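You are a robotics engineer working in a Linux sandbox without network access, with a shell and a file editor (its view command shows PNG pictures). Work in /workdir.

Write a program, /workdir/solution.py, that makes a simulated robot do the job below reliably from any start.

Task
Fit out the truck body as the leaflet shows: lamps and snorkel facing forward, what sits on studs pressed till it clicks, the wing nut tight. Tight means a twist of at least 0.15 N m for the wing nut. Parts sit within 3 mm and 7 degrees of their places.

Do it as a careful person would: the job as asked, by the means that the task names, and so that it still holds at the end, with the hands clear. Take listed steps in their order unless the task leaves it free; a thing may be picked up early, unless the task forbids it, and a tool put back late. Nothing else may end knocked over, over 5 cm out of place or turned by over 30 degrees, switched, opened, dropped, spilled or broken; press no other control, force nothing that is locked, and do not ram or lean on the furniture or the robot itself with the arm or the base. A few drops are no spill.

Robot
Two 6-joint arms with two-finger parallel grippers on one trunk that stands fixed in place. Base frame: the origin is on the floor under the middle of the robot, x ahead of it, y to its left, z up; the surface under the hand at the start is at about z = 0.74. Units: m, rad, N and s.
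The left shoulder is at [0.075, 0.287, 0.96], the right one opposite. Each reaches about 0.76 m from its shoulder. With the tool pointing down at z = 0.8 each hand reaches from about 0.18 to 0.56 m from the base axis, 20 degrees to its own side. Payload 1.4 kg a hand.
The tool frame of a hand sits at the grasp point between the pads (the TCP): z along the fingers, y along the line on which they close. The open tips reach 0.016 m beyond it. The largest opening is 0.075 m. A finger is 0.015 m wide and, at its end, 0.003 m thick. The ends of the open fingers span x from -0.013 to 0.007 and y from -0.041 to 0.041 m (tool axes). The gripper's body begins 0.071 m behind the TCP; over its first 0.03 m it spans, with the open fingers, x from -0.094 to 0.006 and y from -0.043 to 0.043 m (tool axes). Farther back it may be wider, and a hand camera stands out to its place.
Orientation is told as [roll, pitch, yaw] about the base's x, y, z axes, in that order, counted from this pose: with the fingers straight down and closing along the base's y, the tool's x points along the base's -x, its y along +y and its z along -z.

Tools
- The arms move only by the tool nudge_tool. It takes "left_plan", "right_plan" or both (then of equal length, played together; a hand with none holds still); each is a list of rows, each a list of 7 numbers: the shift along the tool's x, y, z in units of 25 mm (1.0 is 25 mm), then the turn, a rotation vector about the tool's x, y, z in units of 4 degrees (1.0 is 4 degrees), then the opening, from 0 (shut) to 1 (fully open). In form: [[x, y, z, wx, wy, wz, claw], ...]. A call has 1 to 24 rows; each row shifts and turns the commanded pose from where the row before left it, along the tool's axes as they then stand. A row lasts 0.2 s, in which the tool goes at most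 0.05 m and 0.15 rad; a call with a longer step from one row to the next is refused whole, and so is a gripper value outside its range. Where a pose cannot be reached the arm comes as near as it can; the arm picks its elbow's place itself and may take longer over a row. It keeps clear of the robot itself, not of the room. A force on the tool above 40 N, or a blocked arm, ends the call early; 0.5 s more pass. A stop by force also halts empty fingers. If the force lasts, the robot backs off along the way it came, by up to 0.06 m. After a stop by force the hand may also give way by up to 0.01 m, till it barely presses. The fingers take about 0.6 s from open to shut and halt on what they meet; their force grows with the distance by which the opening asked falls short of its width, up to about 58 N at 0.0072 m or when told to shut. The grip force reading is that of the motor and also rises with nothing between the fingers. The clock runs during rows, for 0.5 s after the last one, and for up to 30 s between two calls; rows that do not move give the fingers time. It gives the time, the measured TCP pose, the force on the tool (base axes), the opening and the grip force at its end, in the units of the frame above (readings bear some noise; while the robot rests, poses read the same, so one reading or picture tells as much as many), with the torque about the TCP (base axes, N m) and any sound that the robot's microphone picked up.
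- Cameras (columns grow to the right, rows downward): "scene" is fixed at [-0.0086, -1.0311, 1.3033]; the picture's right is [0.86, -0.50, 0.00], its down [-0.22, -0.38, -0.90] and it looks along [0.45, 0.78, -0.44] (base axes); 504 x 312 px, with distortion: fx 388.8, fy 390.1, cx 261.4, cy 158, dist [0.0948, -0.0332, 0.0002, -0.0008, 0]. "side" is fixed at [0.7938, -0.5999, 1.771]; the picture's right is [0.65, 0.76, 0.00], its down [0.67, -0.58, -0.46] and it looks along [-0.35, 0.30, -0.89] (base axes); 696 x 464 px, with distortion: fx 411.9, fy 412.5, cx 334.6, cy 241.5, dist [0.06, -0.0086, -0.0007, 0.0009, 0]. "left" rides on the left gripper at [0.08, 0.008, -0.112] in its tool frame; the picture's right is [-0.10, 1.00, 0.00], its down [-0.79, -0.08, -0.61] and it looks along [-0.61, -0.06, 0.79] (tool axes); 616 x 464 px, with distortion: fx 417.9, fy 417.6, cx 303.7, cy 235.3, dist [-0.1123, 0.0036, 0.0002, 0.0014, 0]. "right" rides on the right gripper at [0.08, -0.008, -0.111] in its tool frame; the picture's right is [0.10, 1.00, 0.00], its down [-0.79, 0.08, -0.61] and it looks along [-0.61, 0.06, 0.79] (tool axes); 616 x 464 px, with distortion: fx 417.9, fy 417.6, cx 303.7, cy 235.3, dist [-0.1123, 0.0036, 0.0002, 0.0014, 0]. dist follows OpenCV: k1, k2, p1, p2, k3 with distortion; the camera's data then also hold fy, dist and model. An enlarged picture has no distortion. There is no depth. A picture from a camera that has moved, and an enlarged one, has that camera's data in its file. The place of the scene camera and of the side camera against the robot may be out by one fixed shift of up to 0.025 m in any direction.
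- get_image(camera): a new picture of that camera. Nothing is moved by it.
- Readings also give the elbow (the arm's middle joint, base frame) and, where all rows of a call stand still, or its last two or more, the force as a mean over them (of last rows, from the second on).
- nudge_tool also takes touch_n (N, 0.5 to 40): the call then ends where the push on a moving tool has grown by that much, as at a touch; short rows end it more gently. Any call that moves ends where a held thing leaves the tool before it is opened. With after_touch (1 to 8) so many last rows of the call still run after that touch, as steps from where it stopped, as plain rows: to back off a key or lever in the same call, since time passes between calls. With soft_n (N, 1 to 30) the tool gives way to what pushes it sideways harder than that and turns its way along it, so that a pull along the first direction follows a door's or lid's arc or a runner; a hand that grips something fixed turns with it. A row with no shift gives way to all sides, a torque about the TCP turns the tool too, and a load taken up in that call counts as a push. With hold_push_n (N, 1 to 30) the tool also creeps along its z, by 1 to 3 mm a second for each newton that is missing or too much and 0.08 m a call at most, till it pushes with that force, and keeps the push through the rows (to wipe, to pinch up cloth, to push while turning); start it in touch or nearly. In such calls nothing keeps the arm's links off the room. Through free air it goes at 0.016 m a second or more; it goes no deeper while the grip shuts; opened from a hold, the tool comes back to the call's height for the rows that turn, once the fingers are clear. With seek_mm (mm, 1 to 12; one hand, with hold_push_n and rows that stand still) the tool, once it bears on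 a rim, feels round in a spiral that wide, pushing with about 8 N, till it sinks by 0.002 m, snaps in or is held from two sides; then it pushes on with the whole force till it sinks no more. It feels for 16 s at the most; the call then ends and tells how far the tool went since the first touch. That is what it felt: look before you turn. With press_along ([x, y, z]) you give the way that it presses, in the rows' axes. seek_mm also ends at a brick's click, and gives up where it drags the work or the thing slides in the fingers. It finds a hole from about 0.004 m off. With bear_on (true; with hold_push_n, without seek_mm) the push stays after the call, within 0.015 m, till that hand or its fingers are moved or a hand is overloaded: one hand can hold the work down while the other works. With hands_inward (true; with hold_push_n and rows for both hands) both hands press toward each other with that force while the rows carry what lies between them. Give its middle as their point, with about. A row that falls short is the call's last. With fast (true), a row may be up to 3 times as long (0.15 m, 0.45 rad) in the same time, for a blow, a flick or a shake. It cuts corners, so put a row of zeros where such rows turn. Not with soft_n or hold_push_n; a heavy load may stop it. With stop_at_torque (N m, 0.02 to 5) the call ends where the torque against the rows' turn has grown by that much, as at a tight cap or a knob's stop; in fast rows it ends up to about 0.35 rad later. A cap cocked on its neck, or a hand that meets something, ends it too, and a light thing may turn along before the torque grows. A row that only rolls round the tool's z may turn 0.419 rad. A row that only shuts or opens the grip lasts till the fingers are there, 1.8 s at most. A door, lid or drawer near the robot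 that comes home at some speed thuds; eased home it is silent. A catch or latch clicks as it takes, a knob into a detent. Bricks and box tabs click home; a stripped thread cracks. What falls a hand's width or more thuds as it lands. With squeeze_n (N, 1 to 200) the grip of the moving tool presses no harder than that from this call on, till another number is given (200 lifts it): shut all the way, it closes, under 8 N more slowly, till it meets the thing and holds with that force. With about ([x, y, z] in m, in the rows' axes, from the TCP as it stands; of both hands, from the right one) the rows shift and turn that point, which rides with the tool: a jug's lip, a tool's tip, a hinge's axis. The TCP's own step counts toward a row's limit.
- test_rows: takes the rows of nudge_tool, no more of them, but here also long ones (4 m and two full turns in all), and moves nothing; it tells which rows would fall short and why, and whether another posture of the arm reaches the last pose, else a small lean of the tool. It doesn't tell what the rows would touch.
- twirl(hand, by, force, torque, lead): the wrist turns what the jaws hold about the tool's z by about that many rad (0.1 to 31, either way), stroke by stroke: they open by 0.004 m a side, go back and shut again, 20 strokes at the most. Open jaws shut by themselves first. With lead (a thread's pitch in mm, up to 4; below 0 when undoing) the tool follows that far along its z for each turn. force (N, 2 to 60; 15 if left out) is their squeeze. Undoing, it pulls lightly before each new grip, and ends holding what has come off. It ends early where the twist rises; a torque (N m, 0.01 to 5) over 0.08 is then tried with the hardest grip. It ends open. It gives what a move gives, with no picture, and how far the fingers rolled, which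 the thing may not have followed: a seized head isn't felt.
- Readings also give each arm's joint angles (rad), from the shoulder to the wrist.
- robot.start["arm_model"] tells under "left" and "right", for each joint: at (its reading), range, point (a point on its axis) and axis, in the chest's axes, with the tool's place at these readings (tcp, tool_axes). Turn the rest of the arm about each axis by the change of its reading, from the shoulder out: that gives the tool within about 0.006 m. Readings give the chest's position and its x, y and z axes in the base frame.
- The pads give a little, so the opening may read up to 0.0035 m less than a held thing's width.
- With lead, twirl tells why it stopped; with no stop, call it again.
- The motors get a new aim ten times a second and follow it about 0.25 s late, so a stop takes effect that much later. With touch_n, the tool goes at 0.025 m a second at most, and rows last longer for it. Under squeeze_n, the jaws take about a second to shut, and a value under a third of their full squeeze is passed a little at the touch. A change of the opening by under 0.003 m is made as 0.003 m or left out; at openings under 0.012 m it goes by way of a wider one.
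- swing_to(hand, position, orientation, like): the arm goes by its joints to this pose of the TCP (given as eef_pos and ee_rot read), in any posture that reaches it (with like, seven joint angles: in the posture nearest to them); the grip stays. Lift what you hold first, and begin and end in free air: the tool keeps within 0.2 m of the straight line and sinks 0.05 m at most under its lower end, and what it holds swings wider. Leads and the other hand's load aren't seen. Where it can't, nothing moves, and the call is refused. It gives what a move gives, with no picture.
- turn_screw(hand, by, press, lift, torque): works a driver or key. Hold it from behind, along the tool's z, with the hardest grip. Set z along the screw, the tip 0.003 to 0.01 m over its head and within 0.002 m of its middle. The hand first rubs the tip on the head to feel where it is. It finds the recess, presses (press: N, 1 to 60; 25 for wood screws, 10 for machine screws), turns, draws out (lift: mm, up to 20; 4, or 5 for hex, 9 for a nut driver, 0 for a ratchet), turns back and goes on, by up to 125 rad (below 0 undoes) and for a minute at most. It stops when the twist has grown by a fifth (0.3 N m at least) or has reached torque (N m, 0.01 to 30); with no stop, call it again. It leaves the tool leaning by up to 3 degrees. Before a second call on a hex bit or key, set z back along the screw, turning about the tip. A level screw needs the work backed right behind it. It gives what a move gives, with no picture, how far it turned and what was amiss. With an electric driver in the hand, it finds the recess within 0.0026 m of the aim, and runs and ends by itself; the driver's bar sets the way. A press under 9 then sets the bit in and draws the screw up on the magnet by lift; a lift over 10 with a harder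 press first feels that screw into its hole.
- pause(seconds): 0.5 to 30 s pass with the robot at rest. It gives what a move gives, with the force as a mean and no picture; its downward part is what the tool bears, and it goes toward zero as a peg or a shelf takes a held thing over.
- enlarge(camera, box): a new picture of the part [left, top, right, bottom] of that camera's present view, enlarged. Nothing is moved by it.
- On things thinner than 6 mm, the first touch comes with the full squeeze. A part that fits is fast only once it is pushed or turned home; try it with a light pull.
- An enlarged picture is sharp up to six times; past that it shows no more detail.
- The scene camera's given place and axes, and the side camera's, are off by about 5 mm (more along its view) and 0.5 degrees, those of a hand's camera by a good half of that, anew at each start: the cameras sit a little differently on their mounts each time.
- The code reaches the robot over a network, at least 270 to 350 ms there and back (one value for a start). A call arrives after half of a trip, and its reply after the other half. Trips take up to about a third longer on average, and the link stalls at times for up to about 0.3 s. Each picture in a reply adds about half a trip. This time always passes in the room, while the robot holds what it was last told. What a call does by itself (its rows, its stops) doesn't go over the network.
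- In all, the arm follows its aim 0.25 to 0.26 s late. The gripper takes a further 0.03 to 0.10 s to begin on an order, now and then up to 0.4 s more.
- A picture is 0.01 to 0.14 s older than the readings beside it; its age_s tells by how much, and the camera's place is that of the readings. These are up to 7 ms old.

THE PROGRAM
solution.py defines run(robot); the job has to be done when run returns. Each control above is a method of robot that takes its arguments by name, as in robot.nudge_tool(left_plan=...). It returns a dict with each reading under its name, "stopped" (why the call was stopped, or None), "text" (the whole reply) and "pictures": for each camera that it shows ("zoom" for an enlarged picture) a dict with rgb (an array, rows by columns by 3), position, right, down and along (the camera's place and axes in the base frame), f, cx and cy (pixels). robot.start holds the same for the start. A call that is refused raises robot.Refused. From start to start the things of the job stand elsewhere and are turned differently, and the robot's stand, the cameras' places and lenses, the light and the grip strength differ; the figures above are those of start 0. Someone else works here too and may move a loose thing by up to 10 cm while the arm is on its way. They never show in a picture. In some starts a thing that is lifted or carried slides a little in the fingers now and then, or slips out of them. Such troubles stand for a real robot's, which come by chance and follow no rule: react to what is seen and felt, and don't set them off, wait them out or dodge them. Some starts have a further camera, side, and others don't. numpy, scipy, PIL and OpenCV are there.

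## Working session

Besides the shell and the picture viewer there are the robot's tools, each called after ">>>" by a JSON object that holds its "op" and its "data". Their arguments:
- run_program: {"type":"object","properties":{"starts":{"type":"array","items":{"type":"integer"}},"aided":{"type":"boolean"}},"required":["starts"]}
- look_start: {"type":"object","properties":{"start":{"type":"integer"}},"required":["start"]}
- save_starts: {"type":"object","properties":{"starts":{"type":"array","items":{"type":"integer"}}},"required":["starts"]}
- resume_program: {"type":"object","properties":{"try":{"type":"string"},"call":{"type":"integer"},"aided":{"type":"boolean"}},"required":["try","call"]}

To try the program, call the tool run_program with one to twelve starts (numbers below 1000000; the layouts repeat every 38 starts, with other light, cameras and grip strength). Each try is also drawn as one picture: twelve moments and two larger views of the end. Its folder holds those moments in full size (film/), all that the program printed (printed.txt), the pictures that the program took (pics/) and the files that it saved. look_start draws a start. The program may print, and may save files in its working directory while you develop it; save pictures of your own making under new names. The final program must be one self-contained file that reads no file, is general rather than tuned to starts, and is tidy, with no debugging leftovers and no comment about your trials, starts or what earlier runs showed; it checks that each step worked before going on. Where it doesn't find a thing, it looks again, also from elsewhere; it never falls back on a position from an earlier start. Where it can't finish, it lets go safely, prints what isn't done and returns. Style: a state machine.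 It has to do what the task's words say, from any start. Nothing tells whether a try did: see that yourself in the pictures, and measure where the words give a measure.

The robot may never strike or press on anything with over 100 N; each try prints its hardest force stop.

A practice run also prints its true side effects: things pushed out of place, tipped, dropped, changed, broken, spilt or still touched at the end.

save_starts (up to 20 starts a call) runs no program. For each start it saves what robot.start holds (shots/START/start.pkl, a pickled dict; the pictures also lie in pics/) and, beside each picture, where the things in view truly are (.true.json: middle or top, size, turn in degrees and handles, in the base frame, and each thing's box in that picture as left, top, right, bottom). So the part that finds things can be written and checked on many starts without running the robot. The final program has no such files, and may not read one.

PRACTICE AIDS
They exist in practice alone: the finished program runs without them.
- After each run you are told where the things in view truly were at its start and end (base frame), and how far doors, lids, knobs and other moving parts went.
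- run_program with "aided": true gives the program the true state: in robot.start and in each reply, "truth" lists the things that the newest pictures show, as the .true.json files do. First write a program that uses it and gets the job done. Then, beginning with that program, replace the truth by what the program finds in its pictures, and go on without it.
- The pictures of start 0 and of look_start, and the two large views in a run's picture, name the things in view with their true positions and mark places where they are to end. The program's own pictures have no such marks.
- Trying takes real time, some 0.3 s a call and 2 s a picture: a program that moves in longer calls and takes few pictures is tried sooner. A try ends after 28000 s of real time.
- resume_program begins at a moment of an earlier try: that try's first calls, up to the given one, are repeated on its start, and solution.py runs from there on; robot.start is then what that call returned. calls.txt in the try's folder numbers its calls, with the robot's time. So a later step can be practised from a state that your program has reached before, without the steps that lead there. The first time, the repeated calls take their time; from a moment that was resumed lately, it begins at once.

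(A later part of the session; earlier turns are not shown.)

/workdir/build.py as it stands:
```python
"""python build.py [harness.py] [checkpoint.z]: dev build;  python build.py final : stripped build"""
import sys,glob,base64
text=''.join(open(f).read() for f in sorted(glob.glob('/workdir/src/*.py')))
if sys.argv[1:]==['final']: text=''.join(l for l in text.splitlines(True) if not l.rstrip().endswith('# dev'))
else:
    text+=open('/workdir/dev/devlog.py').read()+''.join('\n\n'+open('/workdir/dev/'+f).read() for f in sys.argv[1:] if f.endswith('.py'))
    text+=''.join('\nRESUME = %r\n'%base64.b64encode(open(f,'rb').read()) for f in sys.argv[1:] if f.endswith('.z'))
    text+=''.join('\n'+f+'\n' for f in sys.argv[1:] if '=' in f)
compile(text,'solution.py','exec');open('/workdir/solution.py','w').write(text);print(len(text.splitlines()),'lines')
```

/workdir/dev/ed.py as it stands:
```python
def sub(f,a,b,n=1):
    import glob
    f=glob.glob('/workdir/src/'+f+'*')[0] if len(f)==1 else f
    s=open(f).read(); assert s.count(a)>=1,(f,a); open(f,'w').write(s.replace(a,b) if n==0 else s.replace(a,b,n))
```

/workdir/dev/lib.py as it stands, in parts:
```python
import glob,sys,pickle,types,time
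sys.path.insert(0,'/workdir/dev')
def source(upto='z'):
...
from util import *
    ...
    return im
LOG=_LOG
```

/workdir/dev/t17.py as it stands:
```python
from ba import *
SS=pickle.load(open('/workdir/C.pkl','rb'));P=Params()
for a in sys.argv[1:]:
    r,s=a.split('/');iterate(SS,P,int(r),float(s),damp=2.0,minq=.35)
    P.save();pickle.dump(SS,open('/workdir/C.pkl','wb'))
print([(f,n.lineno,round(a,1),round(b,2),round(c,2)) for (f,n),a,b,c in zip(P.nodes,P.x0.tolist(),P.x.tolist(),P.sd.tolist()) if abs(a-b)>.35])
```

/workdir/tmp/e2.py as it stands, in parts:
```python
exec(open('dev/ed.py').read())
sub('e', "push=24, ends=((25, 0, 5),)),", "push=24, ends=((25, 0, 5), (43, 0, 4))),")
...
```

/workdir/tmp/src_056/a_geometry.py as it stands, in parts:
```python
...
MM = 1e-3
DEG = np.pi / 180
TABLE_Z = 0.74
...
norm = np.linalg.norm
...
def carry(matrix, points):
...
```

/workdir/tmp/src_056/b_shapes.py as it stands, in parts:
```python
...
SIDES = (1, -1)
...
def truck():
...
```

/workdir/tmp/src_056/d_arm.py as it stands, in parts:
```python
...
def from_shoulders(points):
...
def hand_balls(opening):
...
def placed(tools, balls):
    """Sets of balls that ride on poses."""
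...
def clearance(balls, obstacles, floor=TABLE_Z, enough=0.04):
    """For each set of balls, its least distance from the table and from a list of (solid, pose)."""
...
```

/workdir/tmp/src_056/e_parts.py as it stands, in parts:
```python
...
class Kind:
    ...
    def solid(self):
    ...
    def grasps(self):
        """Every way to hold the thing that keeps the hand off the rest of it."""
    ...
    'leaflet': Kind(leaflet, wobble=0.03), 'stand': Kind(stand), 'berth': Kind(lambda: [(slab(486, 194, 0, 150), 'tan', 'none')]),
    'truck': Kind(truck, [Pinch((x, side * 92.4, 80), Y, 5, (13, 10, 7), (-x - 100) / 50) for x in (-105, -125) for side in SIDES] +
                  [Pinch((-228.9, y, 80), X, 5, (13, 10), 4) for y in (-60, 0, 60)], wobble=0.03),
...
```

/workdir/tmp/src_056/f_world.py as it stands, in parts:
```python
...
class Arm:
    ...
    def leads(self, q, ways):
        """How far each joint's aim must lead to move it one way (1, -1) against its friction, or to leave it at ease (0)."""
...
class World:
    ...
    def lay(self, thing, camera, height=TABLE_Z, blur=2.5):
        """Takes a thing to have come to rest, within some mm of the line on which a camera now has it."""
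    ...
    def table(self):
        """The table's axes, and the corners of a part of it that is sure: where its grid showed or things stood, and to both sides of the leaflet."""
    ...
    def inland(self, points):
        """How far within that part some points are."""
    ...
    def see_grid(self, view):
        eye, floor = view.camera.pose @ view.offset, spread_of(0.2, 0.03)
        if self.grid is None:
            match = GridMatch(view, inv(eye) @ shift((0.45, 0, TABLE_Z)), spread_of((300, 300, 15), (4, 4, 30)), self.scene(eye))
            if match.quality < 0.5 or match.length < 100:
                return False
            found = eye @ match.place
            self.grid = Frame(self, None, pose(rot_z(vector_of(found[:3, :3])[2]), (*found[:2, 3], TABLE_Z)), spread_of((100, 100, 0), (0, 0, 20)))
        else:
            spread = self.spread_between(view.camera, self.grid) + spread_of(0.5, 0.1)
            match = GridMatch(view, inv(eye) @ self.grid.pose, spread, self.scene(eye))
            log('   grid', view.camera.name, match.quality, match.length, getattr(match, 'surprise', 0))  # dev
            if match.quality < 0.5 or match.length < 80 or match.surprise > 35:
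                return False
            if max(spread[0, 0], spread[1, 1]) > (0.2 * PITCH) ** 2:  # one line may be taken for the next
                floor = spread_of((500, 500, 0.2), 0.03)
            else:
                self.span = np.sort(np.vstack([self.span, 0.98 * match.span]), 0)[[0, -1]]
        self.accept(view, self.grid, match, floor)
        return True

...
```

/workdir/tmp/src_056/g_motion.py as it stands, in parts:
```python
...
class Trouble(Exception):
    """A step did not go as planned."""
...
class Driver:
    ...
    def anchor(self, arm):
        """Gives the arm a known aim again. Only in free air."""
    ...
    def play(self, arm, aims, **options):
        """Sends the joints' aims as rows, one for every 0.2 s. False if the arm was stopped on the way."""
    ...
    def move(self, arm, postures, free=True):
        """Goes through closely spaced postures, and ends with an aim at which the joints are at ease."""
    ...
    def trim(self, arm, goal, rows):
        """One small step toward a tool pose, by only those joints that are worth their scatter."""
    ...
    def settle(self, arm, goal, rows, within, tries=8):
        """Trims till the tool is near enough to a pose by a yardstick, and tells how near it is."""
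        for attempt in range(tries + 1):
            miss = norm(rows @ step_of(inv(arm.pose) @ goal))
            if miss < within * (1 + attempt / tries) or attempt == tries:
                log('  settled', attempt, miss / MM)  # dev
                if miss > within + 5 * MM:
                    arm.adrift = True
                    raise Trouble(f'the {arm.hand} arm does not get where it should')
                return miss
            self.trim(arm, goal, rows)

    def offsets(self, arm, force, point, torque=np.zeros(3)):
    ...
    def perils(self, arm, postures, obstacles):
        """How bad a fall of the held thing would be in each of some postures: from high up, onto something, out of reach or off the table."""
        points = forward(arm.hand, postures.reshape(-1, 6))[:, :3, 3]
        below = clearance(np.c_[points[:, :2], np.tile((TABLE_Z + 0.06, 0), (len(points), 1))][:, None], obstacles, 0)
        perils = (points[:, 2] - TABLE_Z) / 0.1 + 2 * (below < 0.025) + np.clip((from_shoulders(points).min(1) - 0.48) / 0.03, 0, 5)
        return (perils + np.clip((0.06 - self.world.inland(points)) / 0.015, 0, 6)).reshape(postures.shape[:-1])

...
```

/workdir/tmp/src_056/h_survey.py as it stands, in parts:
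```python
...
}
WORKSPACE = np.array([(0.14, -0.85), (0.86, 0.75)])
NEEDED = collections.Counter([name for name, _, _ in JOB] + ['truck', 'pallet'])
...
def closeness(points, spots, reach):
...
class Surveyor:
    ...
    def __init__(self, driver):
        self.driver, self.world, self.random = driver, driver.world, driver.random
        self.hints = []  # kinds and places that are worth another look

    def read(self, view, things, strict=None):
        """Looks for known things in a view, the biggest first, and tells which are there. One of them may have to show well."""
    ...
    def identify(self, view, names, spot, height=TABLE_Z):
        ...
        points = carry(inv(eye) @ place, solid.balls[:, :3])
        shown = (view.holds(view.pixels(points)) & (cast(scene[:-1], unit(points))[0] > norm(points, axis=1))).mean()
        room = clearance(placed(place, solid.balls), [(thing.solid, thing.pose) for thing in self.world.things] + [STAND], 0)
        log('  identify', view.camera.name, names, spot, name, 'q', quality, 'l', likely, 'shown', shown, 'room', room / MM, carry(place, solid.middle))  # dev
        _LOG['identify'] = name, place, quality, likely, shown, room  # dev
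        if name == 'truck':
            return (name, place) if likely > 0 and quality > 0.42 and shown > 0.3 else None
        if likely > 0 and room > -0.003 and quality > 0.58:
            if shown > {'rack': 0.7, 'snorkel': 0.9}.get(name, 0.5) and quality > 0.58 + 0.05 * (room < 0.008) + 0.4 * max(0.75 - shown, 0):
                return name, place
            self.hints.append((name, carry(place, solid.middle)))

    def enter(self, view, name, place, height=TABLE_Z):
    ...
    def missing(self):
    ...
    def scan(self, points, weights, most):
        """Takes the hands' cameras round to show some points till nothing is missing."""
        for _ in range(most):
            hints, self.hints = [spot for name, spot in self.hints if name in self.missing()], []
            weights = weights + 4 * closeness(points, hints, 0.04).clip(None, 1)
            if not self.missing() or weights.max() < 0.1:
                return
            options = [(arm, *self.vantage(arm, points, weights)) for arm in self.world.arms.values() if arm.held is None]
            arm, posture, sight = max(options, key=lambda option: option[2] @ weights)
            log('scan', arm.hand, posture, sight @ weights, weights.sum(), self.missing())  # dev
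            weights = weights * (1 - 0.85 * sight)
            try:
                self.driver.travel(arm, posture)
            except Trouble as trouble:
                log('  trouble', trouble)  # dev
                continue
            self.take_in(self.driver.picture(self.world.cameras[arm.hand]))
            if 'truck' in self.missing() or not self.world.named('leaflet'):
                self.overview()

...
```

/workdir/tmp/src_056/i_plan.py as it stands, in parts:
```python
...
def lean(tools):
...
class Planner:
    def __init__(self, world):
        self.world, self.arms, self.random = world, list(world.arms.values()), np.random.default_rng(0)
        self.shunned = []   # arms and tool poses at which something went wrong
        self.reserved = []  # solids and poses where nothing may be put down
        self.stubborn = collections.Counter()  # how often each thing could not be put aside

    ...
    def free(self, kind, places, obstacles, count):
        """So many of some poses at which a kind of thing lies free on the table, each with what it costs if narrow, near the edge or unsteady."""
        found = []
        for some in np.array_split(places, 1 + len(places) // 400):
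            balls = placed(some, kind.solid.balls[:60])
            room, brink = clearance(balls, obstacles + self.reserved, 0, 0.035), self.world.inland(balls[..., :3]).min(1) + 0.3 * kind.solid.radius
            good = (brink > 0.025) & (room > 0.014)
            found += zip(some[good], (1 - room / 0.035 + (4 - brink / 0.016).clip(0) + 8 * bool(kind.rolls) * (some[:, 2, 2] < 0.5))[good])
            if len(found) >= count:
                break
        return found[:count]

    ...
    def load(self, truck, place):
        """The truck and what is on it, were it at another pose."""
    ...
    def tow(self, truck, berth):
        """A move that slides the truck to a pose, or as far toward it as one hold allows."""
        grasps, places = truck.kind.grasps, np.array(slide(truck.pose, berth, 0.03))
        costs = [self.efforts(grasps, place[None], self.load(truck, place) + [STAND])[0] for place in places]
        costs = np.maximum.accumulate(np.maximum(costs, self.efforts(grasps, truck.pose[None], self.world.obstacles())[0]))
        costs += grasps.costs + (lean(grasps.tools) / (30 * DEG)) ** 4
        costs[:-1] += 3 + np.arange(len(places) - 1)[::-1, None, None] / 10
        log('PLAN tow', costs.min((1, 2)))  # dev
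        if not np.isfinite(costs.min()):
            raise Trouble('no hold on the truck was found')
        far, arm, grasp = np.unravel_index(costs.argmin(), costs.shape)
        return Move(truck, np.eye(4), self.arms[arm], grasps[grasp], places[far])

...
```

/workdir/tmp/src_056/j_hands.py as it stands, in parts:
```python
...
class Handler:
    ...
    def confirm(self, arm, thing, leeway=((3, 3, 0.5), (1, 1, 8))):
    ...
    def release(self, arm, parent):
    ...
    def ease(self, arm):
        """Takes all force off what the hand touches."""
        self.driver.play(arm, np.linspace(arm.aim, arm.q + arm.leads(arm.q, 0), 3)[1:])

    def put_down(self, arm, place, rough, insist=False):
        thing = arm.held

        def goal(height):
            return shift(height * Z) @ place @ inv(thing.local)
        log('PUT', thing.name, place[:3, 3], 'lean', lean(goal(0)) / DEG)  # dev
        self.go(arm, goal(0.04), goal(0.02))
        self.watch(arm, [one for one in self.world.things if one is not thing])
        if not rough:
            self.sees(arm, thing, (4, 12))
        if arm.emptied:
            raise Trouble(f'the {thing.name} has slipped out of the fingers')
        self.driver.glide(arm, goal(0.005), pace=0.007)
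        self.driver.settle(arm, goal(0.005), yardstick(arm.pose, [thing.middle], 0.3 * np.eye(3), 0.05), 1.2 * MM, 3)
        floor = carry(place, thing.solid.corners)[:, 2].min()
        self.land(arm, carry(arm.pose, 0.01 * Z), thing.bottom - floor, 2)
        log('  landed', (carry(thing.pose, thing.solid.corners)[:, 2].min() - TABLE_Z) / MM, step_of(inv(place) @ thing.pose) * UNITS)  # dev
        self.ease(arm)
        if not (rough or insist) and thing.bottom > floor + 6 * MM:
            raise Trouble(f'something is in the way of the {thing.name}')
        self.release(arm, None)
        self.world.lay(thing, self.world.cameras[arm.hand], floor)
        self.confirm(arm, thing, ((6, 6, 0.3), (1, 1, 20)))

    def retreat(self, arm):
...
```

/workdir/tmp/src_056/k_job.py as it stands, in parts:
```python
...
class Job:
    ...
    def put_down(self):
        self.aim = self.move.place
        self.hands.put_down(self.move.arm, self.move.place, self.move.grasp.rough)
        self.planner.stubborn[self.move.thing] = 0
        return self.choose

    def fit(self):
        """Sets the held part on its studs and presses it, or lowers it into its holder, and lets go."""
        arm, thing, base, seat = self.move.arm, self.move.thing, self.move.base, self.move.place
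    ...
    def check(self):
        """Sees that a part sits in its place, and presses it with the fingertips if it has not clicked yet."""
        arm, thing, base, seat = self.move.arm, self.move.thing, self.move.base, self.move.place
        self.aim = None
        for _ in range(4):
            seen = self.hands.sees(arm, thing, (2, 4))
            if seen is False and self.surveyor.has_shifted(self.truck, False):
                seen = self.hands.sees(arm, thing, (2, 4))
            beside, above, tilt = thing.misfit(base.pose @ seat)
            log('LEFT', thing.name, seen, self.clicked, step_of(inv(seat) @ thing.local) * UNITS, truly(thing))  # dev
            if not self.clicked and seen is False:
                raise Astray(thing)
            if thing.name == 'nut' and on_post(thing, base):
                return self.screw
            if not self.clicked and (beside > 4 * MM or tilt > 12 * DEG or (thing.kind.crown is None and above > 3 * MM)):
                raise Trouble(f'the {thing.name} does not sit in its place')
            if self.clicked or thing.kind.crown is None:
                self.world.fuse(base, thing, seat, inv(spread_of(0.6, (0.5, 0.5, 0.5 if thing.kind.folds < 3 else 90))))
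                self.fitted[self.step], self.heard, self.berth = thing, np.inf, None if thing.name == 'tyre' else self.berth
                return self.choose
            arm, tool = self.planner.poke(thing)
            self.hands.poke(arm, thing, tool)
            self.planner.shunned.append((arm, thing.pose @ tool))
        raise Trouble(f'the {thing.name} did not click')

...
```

```bash
cd /workdir; cat dev/ed.py; cat > tmp/e1.py <<'EOF'
exec(open('dev/ed.py').read())
# 1 perils
sub('g', """        perils = (points[:, 2] - TABLE_Z) / 0.1 + 2 * (below < 0.025) + np.clip((from_shoulders(points).min(1) - 0.48) / 0.03, 0, 5)
        return (perils + np.clip((0.06 - self.world.inland(points)) / 0.015, 0, 6)).reshape(postures.shape[:-1])""",
"""        nearest = from_shoulders(points).min(1)
        beyond = np.array([(nearest - 0.48) / 0.03, (0.23 - nearest) / 0.015, (0.26 - points[:, 0]) / 0.02, (0.06 - self.world.inland(points)) / 0.015])
        return ((points[:, 2] - TABLE_Z) / 0.1 + 2 * (below < 0.025) + beyond.clip(0, 6).sum(0)).reshape(postures.shape[:-1])""")
# 5 re-anchor
sub('g', """                return miss
            self.trim(arm, goal, rows)""", """                return miss
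            self.anchor(arm)
            self.trim(arm, goal, rows)""")
# 4 ease
sub('j', """        self.driver.play(arm, np.linspace(arm.aim, arm.q + arm.leads(arm.q, 0), 3)[1:])""",
"""        rest = arm.q + arm.leads(arm.q, 0)
        self.driver.play(arm, np.linspace(arm.aim, rest, 3 + int(np.abs(rest - arm.aim).max() / 0.05))[1:])""")
# can
sub('k', "(thing.kind.crown is None and above > 3 * MM)", "(thing.kind.crown is None and above > 4 * MM)")
# 3 tow
sub('e', "for x in (-105, -125) for side in SIDES]", "for x in (-105, -125, -145) for side in SIDES]")
sub('i', """        costs += grasps.costs + (lean(grasps.tools) / (30 * DEG)) ** 4
""", """        hand = hand_balls(0.02)
        room = clearance(placed(truck.pose @ grasps.tools, hand[hand[:, 2] < -0.012]), self.load(truck, truck.pose), 0, 0.012)
        costs += grasps.costs + (lean(grasps.tools) / (30 * DEG)) ** 4 + (0.012 - room) / 0.004
""")
# 2 avoided places
sub('i', """        self.stubborn = collections.Counter()""", """        self.refused = []   # and those at which that went wrong
        self.stubborn = collections.Counter()""")
sub('i', "clearance(balls, obstacles + self.reserved, 0, 0.035)", "clearance(balls, obstacles + self.reserved + self.refused, 0, 0.035)")
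sub('k', """        self.aim = self.move.place
        self.hands.put_down(self.move.arm, self.move.place, self.move.grasp.rough)
        self.planner.stubborn[self.move.thing] = 0
        return self.choose
""", """        self.aim = self.move.place
        if not self.hands.put_down(self.move.arm, self.move.place, self.move.grasp.rough):
            self.planner.refused.append((self.move.thing.solid, self.move.place))
            raise Trouble(f'something is in the way of the {self.move.thing.name}')
        self.planner.stubborn[self.move.thing] = 0
        return self.choose
""")
sub('j', """    def put_down(self, arm, place, rough, insist=False):
        thing = arm.held
""", """    def put_down(self, arm, place, rough, insist=False):
        \"\"\"Leaves the held thing at a pose on the table. False, and still holding it, if it does not get down there.\"\"\"
        thing = arm.held
""")
sub('j', """            raise Trouble(f'something is in the way of the {thing.name}')
        self.release(arm, None)
        self.world.lay(thing, self.world.cameras[arm.hand], floor)
        self.confirm(arm, thing, ((6, 6, 0.3), (1, 1, 20)))
""", """            return False
        self.release(arm, None)
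        self.world.lay(thing, self.world.cameras[arm.hand], floor)
        self.confirm(arm, thing, ((6, 6, 0.3), (1, 1, 20)))
        return True
""")
EOF
python tmp/e1.py; cat tmp/t17.py | head -40; grep -h 'identify' runs/05[3-6]*/log.txt | awk '{for(i=1;i<=NF;i++) if($i=="q"){print $(i-1), $(i+1), $(i+3), $(i+5)}}' | awk '$2>0.5 && $2<0.70 && $3>0' | sort | awk '{a[$1]=a[$1]" "$2} END{for(k in a) print k, a[k]}'
```

```text
def sub(f,a,b,n=1):
    import glob
    f=glob.glob('/workdir/src/'+f+'*')[0] if len(f)==1 else f
    s=open(f).read(); assert s.count(a)>=1,(f,a); open(f,'w').write(s.replace(a,b) if n==0 else s.replace(a,b,n))
import re,glob,collections,numpy as np,sys
acc=collections.defaultdict(list)
for f in sorted(glob.glob('runs/05[3-9]_*/log.txt')+glob.glob('runs/06*/log.txt')):
    L=open(f).read().splitlines()
    for i,l in enumerate(L):
        m=re.match(r"\s*([\d.]+)\s+identify (\w+) \(.*?\) \[.*?\] (.+) q ([\d.]+) l ([-\d.]+) shown ([\d.]+) room ([-\d.]+) \[(.*)\]",l)
        if not m: continue
        nxt=[x for x in L[i+1:i+3] if f' see {m[2]} {m[3]} ' in x]
        if nxt and m[3]!='truck':
            q2=float(re.search(r' (?:wide)? (\d\.\d+) ',nxt[0])[1])
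            acc[m[3]].append((float(m[4]),q2,f[5:-8],m[1]))
for n,v in acc.items():
    v.sort();print(n,len(v),'q pct',np.percentile([a[0] for a in v],(10,25,50)).round(2),'low:',' '.join(f'{a[0]}({a[2][4:]}@{a[3][:-2]})' for a in v if a[0]<.68))
extinguisher  0.64 0.65 0.67 0.68 0.68 0.69
nut  0.53 0.54 0.54 0.54 0.55 0.56 0.57 0.57 0.58 0.59 0.60 0.60 0.61 0.63 0.63 0.63 0.66 0.67 0.67
board  0.51 0.54 0.56 0.58 0.60 0.63 0.69
winch  0.51 0.51 0.51 0.51 0.51 0.52 0.52 0.53 0.53 0.53 0.53 0.54 0.55 0.57 0.58 0.59 0.59 0.69
tyre  0.61 0.62 0.68
snorkel  0.51 0.51 0.51 0.51 0.52 0.52 0.52 0.52 0.53 0.53 0.53 0.54 0.54 0.54 0.55 0.55 0.55 0.56 0.56 0.56 0.58 0.58 0.58 0.59
truck  0.54 0.59 0.62 0.62 0.62 0.63 0.64 0.66 0.67 0.67 0.67 0.67 0.68 0.68 0.68 0.68 0.68 0.69 0.69 0.69 0.69 0.69
lamp  0.51 0.53 0.53 0.53 0.54 0.54 0.57 0.57 0.57 0.59 0.59 0.60 0.62 0.63 0.64
rack  0.51 0.51 0.51 0.51 0.52 0.52 0.52 0.52 0.52 0.52 0.53 0.53 0.53 0.53 0.54 0.54 0.54 0.54 0.54 0.54 0.55 0.55 0.55 0.55 0.55 0.56 0.56 0.57 0.57 0.58 0.58 0.58 0.58 0.58 0.58 0.59 0.59 0.59 0.60 0.60 0.61 0.61 0.62 0.62 0.62 0.62 0.62 0.63 0.63 0.63 0.63 0.65 0.65 0.66 0.69
bar  0.51 0.51 0.51 0.51 0.51 0.51 0.51 0.51 0.51 0.52 0.52 0.52 0.53 0.53 0.53 0.53 0.53 0.53 0.54 0.54 0.54 0.55 0.55 0.56 0.56 0.57 0.57 0.58 0.58 0.58 0.58 0.59 0.59 0.59 0.60 0.60 0.62 0.64 0.64 0.66 0.66 0.66 0.66 0.67 0.67 0.68 0.68 0.68
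```

```bash
cd /workdir; python tmp/t17.py | cut -c1-400; grep -h 'identify' runs/05[3-6]*/log.txt | grep -E ' (nut|lamp|tyre|winch) q 0\.(59|6)' | cut -c1-200 | head -50
```

```text
board 55 q pct [0.72 0.78 0.81] low: 0.6(start65@2069) 0.63(start65@2174)
cooler 26 q pct [0.81 0.84 0.86] low: 
extinguisher 23 q pct [0.67 0.7  0.72] low: 0.64(start55@0) 0.65(start51@0) 0.67(start57@133)
tyre 24 q pct [0.75 0.76 0.76] low: 
case 25 q pct [0.77 0.81 0.83] low: 
water can 26 q pct [0.79 0.82 0.84] low: 
lamp 98 q pct [0.8  0.81 0.83] low: 
winch 22 q pct [0.72 0.74 0.77] low: 
rack 27 q pct [0.74 0.77 0.79] low: 0.63(start58@46)
snorkel 23 q pct [0.78 0.82 0.85] low: 0.58(start65@2615) 0.59(start65@0)
bull bar 25 q pct [0.65 0.66 0.7 ] low: 0.58(start3@1050) 0.59(start3@1202) 0.64(start65@265) 0.66(start53@2209) 0.66(start53@63) 0.66(start60@73) 0.66(start15@2875) 0.67(start48@0) 0.67(start51@0)
fuel can 25 q pct [0.76 0.8  0.81] low: 
nut 28 q pct [0.81 0.82 0.83] low: 
pallet 1 q pct [0.15 0.15 0.15] low: 0.15(start4@0)
   0.0   identify right ('nut',) [0.29 0.04 0.75] nut q 0.67 l 1.58 shown 0.50 room -2.52 [0.30 0.04 0.75]
 276.6   identify right ('nut',) [0.34 -0.00 0.75] nut q 0.63 l 1.80 shown 0.48 room -3.00 [0.34 -0.00 0.75]
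 340.6   identify left ('nut',) [0.29 0.02 0.75] nut q 0.63 l 1.31 shown 0.48 room -2.61 [0.30 0.00 0.75]
 379.6   identify right ('nut',) [0.34 -0.01 0.75] nut q 0.60 l 1.71 shown 0.44 room -3.04 [0.34 -0.01 0.75]
 878.1   identify left ('nut',) [0.34 0.05 0.75] nut q 0.59 l 1.66 shown 0.44 room -3.58 [0.34 0.05 0.75]
2638.9   identify left ('nut',) [0.23 0.37 0.75] nut q 0.67 l 1.40 shown 0.38 room -6.72 [0.25 0.36 0.75]
3541.0   identify left ('nut',) [0.29 0.06 0.75] nut q 0.63 l 1.24 shown 0.48 room -1.11 [0.30 0.05 0.75]
4588.1   identify right ('nut',) [0.37 0.04 0.75] nut q 0.60 l 1.48 shown 0.68 room -1.39 [0.37 0.04 0.75]
5095.8   identify left ('rack', 'tyre', 'snorkel') [0.45 0.49 0.75] tyre q 0.68 l 0.73 shown 0.59 room -6.36 [0.41 0.47 0.79]
3580.4   identify right ('rack', 'tyre', 'snorkel') [0.38 -0.26 0.75] tyre q 0.61 l 1.96 shown 0.11 room -28.00 [0.42 -0.25 0.76]
   0.0   identify left ('nut',) [0.29 -0.09 0.75] nut q 0.66 l 1.33 shown 0.54 room -2.21 [0.29 -0.11 0.75]
3336.5   identify left ('nut',) [0.26 0.33 0.75] nut q 0.61 l 1.46 shown 0.46 room 40.00 [0.27 0.34 0.75]
1057.2   identify right ['lamp'] [0.17 -0.33 0.75] lamp q 0.63 l 1.26 shown 0.44 room 40.00 [0.17 -0.32 0.75]
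1878.2   identify right ['lamp'] [0.26 -0.69 0.75] lamp q 0.60 l 2.07 shown 1.00 room 23.99 [0.26 -0.69 0.75]
2822.3   identify right ['lamp'] [0.20 -0.63 0.75] lamp q 0.59 l 2.05 shown 1.00 room 40.00 [0.20 -0.63 0.75]
3226.1   identify left ['lamp'] [0.45 0.09 0.75] lamp q 0.59 l 1.63 shown 0.16 room 0.21 [0.47 0.07 0.75]
3334.5   identify left ['lamp'] [0.28 -0.12 0.75] lamp q 0.64 l 1.89 shown 0.94 room -0.67 [0.28 -0.11 0.75]
1990.9   identify left ['winch'] [0.44 0.39 0.75] winch q 0.59 l 0.93 shown 0.50 room -5.42 [0.45 0.39 0.75]
3338.5   identify right ['winch'] [0.40 -0.10 0.75] winch q 0.59 l 1.36 shown 0.46 room -1.87 [0.40 -0.08 0.75]
  41.6   identify left ('rack', 'tyre', 'snorkel') [0.46 -0.22 0.75] tyre q 0.62 l 1.62 shown 0.22 room -27.12 [0.50 -0.24 0.76]
1712.8   identify left ['lamp'] [0.25 -0.12 0.75] lamp q 0.62 l 2.06 shown 1.00 room 13.91 [0.25 -0.12 0.75]
   0.0   identify right ('fuel can', 'winch', 'extinguisher') [0.28 -0.28 0.76] winch q 0.69 l 1.07 shown 0.76 room 36.55 [0.27 -0.30 0.75]
```

```bash
cd /workdir; cat > tmp/e2.py <<'EOF'
exec(open('dev/ed.py').read())
sub('h', """        self.hints = []  # kinds and places that are worth another look
""", """        self.hints, self.hinted = [], []  # kinds and places that are worth another look, and those that have had one
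""")
sub('h', """            if shown > {'rack': 0.7, 'snorkel': 0.9}.get(name, 0.5) and quality > 0.58 + 0.05 * (room < 0.008) + 0.4 * max(0.75 - shown, 0):
                return name, place
            self.hints.append((name, carry(place, solid.middle)))
""", """            middle = carry(place, solid.middle)
            trusted = name in FAINT or any(name == hint and norm(middle - there) < 0.012 for hint, there in self.hinted)
            least = max(0.58 + 0.05 * (room < 0.008) + 0.4 * max(0.75 - shown, 0), 0 if trusted else 0.66)
            if shown > {'rack': 0.7, 'snorkel': 0.9}.get(name, 0.5) and quality > least:
                return name, place
            self.hints.append((name, middle))
""")
sub('h', """            hints, self.hints = [spot for name, spot in self.hints if name in self.missing()], []
            weights = weights + 4 * closeness(points, hints, 0.04).clip(None, 1)
""", """            weights = weights + 4 * closeness(points, [spot for name, spot in self.hints if name in self.missing()], 0.04).clip(None, 1)
            self.hinted, self.hints = self.hinted + self.hints, []
""")
sub('h', """WORKSPACE = np""", """FAINT = ('board', 'bull bar', 'extinguisher', 'rack')  # their edges never match a picture very well
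WORKSPACE = np""")
EOF
python tmp/e2.py; python build.py FAILS=12 WALL=80; cat dev/dry.py | head -80; python tmp/t13.py 056_start40 056_start47 056_start54 2>&1 | tail
```

```text
3319 lines
exec(open('/workdir/dev/lib.py').read())
import os;os.chdir('/workdir/tmp');LOG['file']=open('/dev/null','w');LOG['cases']=False
LAY=pickle.load(open('/workdir/L.pkl','rb'))
START=pickle.load(open('/workdir/shots/0/start.pkl','rb'))
def layout(i,seed=None):
    W=World(START)
    for n,p in LAY[i]: Thing(W,n,p)
    ly=W.named('leaflet')[0].middle[1];W.span=np.array([(.4,ly-.62),(.5,ly+.62)])
    if seed is not None:
        rng=np.random.default_rng(seed*100+i)
        for a in W.arms.values(): a.errors[:-6]=(rng.normal(size=len(a.DOUBTS))*a.DOUBTS)[:-6]
    return W


# ---- a dry run: the real job with ideal motion and no pictures
EV=[]
def keep(job,tag=''):
    if LOG['t']>9000: raise SystemExit
    LOG['last']=freeze(job)
def truly(t): return ''
def _move(self,arm,postures,free=True):
    P=np.array(postures);W=self.world;job=self.job
    if len(P):
        if slack(P).min()<-0.035: log('LIMIT',arm.hand,slack(P).min());EV.append('limit')
        P=P.clip(LOWEST,HIGHEST)
        balls=self.bulk(arm);n=len(hand_balls(0))
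        obs=[t for t in W.things if not t.rides_on(arm)]
        for t in obs:
            own=job.move is not None and t is job.move.thing and arm.opening==0
            c=clearance(placed(arm.tool(P),balls[:n]),[(t.solid,t.pose)],0).min() if not own else 1
            c2=clearance(placed(arm.tool(P),balls[n:]),[(t.solid,t.pose)],0).min() if len(balls)>n and not getattr(self,'seating',0) else 1
            if c<-0.0008 or c2<-0.0025: log('HIT',arm.hand,t.name,c/MM,c2/MM);EV.append('hit:'+t.name)
        if shyness(forward(arm.hand,P)).min()<-0.004: log('SHY',shyness(forward(arm.hand,P)).min()/MM);EV.append('shy')
        if self.elbow_room(arm,P,balls).min()<-0.01: log('ARMS',self.elbow_room(arm,P,balls).min()/MM);EV.append('arms')
        arm.q=arm.aim=P[-1];arm.read=forward(arm.hand,arm.q);LOG['t']+=.2*len(P)+1.5
Driver.move=_move
Driver.anchor=lambda self,arm:None
def _play(self,arm,aims,**o): return True
Driver.play=_play
def _grip(self,arm,opening,**o):
    arm.opening=min(opening,OPEN);arm.width=arm.opening if opening>0 else 0 if getattr(self,'poking',0) else self.job.move.grasp.width;LOG['t']+=1.5
Driver.grip=_grip
def jump(driver,arm,tool):
    q,m=arm.posture(tool);driver.move(arm,[q])
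def _settle(self,arm,goal,rows,within,tries=8): jump(self,arm,goal);LOG['t']+=4
Driver.settle=_settle
def _look(self,camera,things,*a): LOG['t']+=1;return {t:True for t in things}
Surveyor.look=_look
Surveyor.survey=lambda self:None
Surveyor.check_facing=lambda *a:None
Surveyor.search=lambda self:None
World.fuse=lambda *a,**k:None
def _land(self,arm,point,drop,force=0): jump(self.driver,arm,shift(-drop*Z)@arm.pose)
Handler.land=_land
def _enter(self,arm,base,seat,attempt):
    self.hover(arm,base,seat,0);self.driver.seating=1;jump(self.driver,arm,base.pose@seat@inv(arm.held.local));self.driver.seating=0;return True
Handler.enter=_enter
def _press(self,arm,point): self.driver.clicks+=1;return True
Handler.press=_press
def _poke(self,arm,thing,tool):
    self.driver.poking=1;self.driver.grip(arm,0);self.driver.poking=0
    self.go(arm,*[shift(h*Z)@thing.pose@tool for h in (.03,.02)]);self.driver.glide(arm,thing.pose@tool);self.driver.glide(arm,shift(.025*Z)@arm.pose,free=False);self.driver.clicks+=1
Handler.poke=_poke
def _tow(self,arm,truck,goal):
    hold=inv(truck.pose)@arm.pose
    for p in slide(truck.pose,goal,.015):
        truck.local=p;jump(self.driver,arm,p@hold)
        for t in self.world.things:
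            if t.parent is None and t is not truck and clearance(placed(t.pose,t.solid.balls),[(truck.solid,p)],0)<0: EV.append('bulldoze:'+t.name)
    EV.append('tow');self.back_off(arm)
Handler.tow=_tow
def _screw(self,arm,nut,start,angle):
    truck=nut.parent;self.driver.grip(arm,.043);tool=truck.pose@start
    self.go(arm,*[shift(h*Z)@tool for h in (.045,.03,.022)]);self.driver.glide(arm,tool)
    post=nut.pose[:3,3];self.driver.move(arm,arm.posture(wound(tool,post,np.linspace(0,angle,9)))[0])
    EV.append(f'stroke{angle/DEG:.0f}/{lean(arm.pose)/DEG:.0f}');self.driver.glide(arm,shift(.03*Z)@arm.pose,free=False)
Handler.screw=_screw
_log=log
def log(*a):
    if a[0] in('TROUBLE',):
numpy/_core/_methods.py:180: RuntimeWarning: invalid value encountered in divide
  arrmean = um.true_divide(arrmean, div, out=arrmean,
numpy/_core/_methods.py:214: RuntimeWarning: invalid value encountered in scalar divide
  ret = ret.dtype.type(ret / rcount)
056_start40 left first [75.   0.5  0.4 -0.   0.7  8.3] | wide [ 0.7  0.6 -0.1] 0.2 narrow [0.6 0.5 0.4] 1.1 16
056_start40 right first [75.   0.2 -0.   0.6  0.8  3.3] | wide [ 0.3 -0.   0.3] 0.4 narrow [nan nan nan] nan 26
056_start47 left first [75.  -0.7  0.6  0.1  0.7  3.6] | wide [-0.6  0.6 -0.4] 1.0 narrow [ 0.4  0.7 -1.8] 2.1 19
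056_start47 right first [75.  -0.3  0.2  1.   0.8  6.9] | wide [ 0.   0.1 -0.2] 0.4 narrow [-0.3  0.1  0.9] 2.2 43
056_start54 left first [75.   0.4  0.8  0.3  0.8  6.8] | wide [0.4 0.9 0.1] 0.1 narrow [ 2.8  1.  -4.3] 2.2 17
056_start54 right first [75.   0.6  0.   0.1  0.7  6.2] | wide [ 0.7  0.  -0.1] 0.8 narrow [0.3 0.1 0.5] 1.2 27
```

```bash
cd /workdir; export OMP_NUM_THREADS=1; (FAILS=6 timeout 400 python dev/dry.py 5 11-12 > tmp/dA.txt 2>&1 &) ; FAILS=6 timeout 400 python dev/dry.py 5 23-24 > tmp/dB.txt 2>&1; sleep 15; cat tmp/dA.txt tmp/dB.txt | cut -c1-300; grep -h 'TAKE truck' tmp/dry{11,12,23,24}_5.txt | cut -c1-150
```

```text
11 BAD 17 108s t2500 puts 17  board 99 [ 0.54 -0.14]->[ 0.42 -0.2 ] tow*3 rescue:board*4 {choose: no free place for the board was found}*3 [ 0.42 -0.2 ]->[ 0.44 -0.24] stroke180/6
23 OK  17 84s t2971 puts 25 P lamp 99 [ 0.52 -0.1 ]->[0.38 0.16] tow*2 arms rescue:lamp rescue:fuel can stroke180/6
24 OK  17 54s t2558 puts 19 P lamp 3.5 [ 0.54 -0.21]->[ 0.38 -0.24] tow*2 stroke165/0
 365.0 TAKE truck right (-105, -92.4, 80) [0 1 0] lean 7.50 q [0.66 0.85 1.21 1.01 1.39 -0.99]
1155.1 TAKE truck right (-105, -92.4, 80) [0 1 0] lean 7.50 q [0.82 0.53 1.81 0.89 1.59 -0.81]
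2432.0 TAKE truck left (-145, -92.4, 80) [0 1 0] lean 22.50 q [-0.92 0.77 1.37 0.67 1.82 0.52]
 303.7 TAKE truck right (-105, -92.4, 80) [0 1 0] lean 7.50 q [0.65 0.72 1.53 0.85 1.43 -0.94]
 629.5 TAKE truck left (-145, -92.4, 80) [0 1 0] lean 22.50 q [-0.57 0.72 1.51 0.81 1.90 0.93]
2807.5 TAKE truck left (-145, -92.4, 80) [0 1 0] lean 22.50 q [0.12 0.06 2.41 0.83 1.95 1.67]
 642.8 TAKE truck right (-105, -92.4, 80) [0 1 0] lean 7.50 q [0.50 0.75 1.41 0.94 1.45 -1.00]
2420.5 TAKE truck left (-145, -92.4, 80) [0 1 0] lean 22.50 q [-1.01 0.61 1.61 0.55 1.82 0.57]
```

```bash
cd /workdir; sed -n 80,120p dev/dry.py; grep -E 'PLAN|TAKE|BERTH|TROUBLE|PUT' tmp/dry11_5.txt | grep -n -E 'board|BERTH|truck|pallet' | cut -c1-170
```

```text
    if a[0] in('TROUBLE',):
        if not any(e[0]=='{' for e in EV): open(f'/workdir/tmp/tr_{LOG["id"]}.z','wb').write(LOG['last'])
        EV.append('{'+f'{a[1]}: {a[2]}'+'}')
        if sum(e[0]=='{' for e in EV)>=int(os.environ.get('FAILS',4)): raise SystemExit
    if a[0]=='PUT': EV.append('put:'+a[1])
    if a[0]=='PLAN' and len(a)>5: LOG['worst']=max(LOG.get('worst',(0,'')),(round(min(a[5]-a[7],99),1),a[1]))
    if a[0]=='BERTH' and norm(a[1]-a[2])>0: EV.append(f'{a[1]}->{a[2]}')
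    if a[0]=='PLAN rescue': EV.append('rescue:'+a[1])
    _log(*a)
_route=Driver.route
def route2(self,arm,goal,margin=.022):
    r=_route(self,arm,goal,margin)
    if margin<.02 and r is not None: EV.append(f'lax{margin*1000:.0f}')
    if r is None and margin<.006:
        LOG['nr']=LOG.get('nr',0)+1
        open(f'/workdir/tmp/nr_{LOG["id"]}_{LOG["nr"]}.z','wb').write(freeze((self.world,arm.hand,goal)))
    return r
Driver.route=route2
def dry(i,seed):
    LOG['id']=f'{i}_{seed}';LOG['nr']=0
    EV.clear();LOG['t']=0;LOG['worst']=(0,'');LOG['file']=open(f'/workdir/tmp/dry{i}_{seed}.txt','w',buffering=1);t0=time.time()
    job=Job(types.SimpleNamespace(start={}),layout(i,seed));job.driver.robot=None;job.driver.job=job;job.driver.reply={'left_finger_force':0,'right_finger_force':0}
    try:
        with contextlib.redirect_stdout(None): job.run(job.survey)
    except SystemExit: pass
    ev=[f'{k}{"*"+str(n) if n>1 else ""}' for k,n in collections.Counter(e for e in EV if not e.startswith('put:')).items()]
    print(i,'OK ' if len(job.fitted)==17 and not sum(job.failures.values()) else 'BAD',len(job.fitted),f'{time.time()-t0:.0f}s t{LOG["t"]:.0f} puts',sum(e.startswith('put:') for e in EV),'P'*('put:pallet' in EV),LOG['worst'][1],LOG['worst'][0],' '.join(ev),flush=True)
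    return job
if __name__=='__main__':
    for a in sys.argv[2:]:
        for i in range(int(a.split('-')[0]),int(a.split('-')[-1])+1): dry(i,int(sys.argv[1]))
1:   0.0 BERTH [0.54 -0.14] [0.42 -0.20] ['cooler', 'lamp', 'lamp', 'lamp', 'snorkel']
18: 365.0 TAKE truck right (-105, -92.4, 80) [0 1 0] lean 7.50 q [0.66 0.85 1.21 1.01 1.39 -0.99]
19: 423.9 BERTH [0.42 -0.20] [0.42 -0.20] []
42:1011.7 PLAN board direct inf best 5.24 further 3.58 take 0.82 final 0.84 241
43:1011.7 TAKE board left (0, 0, 5) [0 1 0] lean 0.00 q [-1.05 0.79 1.58 0.77 1.62 0.42]
44:1052.7 PUT board [0.27 0.11 0.74] lean 0.00
45:1083.4 PLAN board direct 1.97 best 1.97 further 0.00 take 0.48 final 0.84 1
46:1083.4 TAKE board right (0, 0, 5) [0 1 0] lean 0.00 q [1.10 1.17 0.88 1.10 1.49 0.07]
47:1155.1 PLAN board direct inf best inf further 0.00 take inf final 0.47 121
48:1155.1 PLAN rescue board 3.18 inf
49:1155.1 TROUBLE choose no free place for the board was found
50:1155.1 BERTH [0.42 -0.20] [0.42 -0.20] []
51:1155.1 PLAN board direct inf best inf further 0.00 take inf final 0.47 121
52:1155.1 PLAN rescue board 3.18 inf
53:1155.1 TROUBLE choose no free place for the board was found
54:1155.1 BERTH [0.42 -0.20] [0.42 -0.20] []
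55:1155.1 PLAN board direct inf best inf further 0.00 take inf final 0.47 121
56:1155.1 PLAN rescue board 3.18 inf
57:1155.1 TROUBLE choose no free place for the board was found
58:1155.1 BERTH [0.42 -0.20] [0.44 -0.24] []
60:1155.1 TAKE truck right (-105, -92.4, 80) [0 1 0] lean 7.50 q [0.82 0.53 1.81 0.89 1.59 -0.81]
61:1198.1 BERTH [0.44 -0.24] [0.44 -0.24] []
62:1198.1 PLAN board direct inf best inf further 0.00 take inf final 0.48 121
63:1198.1 PLAN rescue board 1.74 3.99
64:1198.1 TAKE board left [36.18 2.92 7.60] [-0.91 0.35 0.21] lean 14.39 q [-1.08 1.07 1.11 1.22 1.59 -0.84]
65:1247.8 PUT board [0.35 0.05 0.74] lean 14.39
66:1277.1 PLAN board direct 1.26 best 1.26 further 0.00 take 0.53 final 0.48 1
67:1277.1 TAKE board right (0, 0, 5) [0 1 0] lean 0.00 q [1.00 0.87 1.48 0.80 1.49 -1.79]
101:2272.4 BERTH [0.44 -0.24] [0.44 -0.24] []
108:2432.0 TAKE truck left (-145, -92.4, 80) [0 1 0] lean 22.50 q [-0.92 0.77 1.37 0.67 1.82 0.52]
```

```bash
cd /workdir; python build.py FAILS=12 WALL=80; rm -rf tmp/src_057; cp -r src tmp/src_057; df -h /workdir | tail -1; free -m
```

```text
3319 lines
/dev/vda        252G   12G   70G  15% /
               total        used        free      shared  buff/cache   available
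Mem:            3984         609        3190          13         458        3375
Swap:              0           0           0
```

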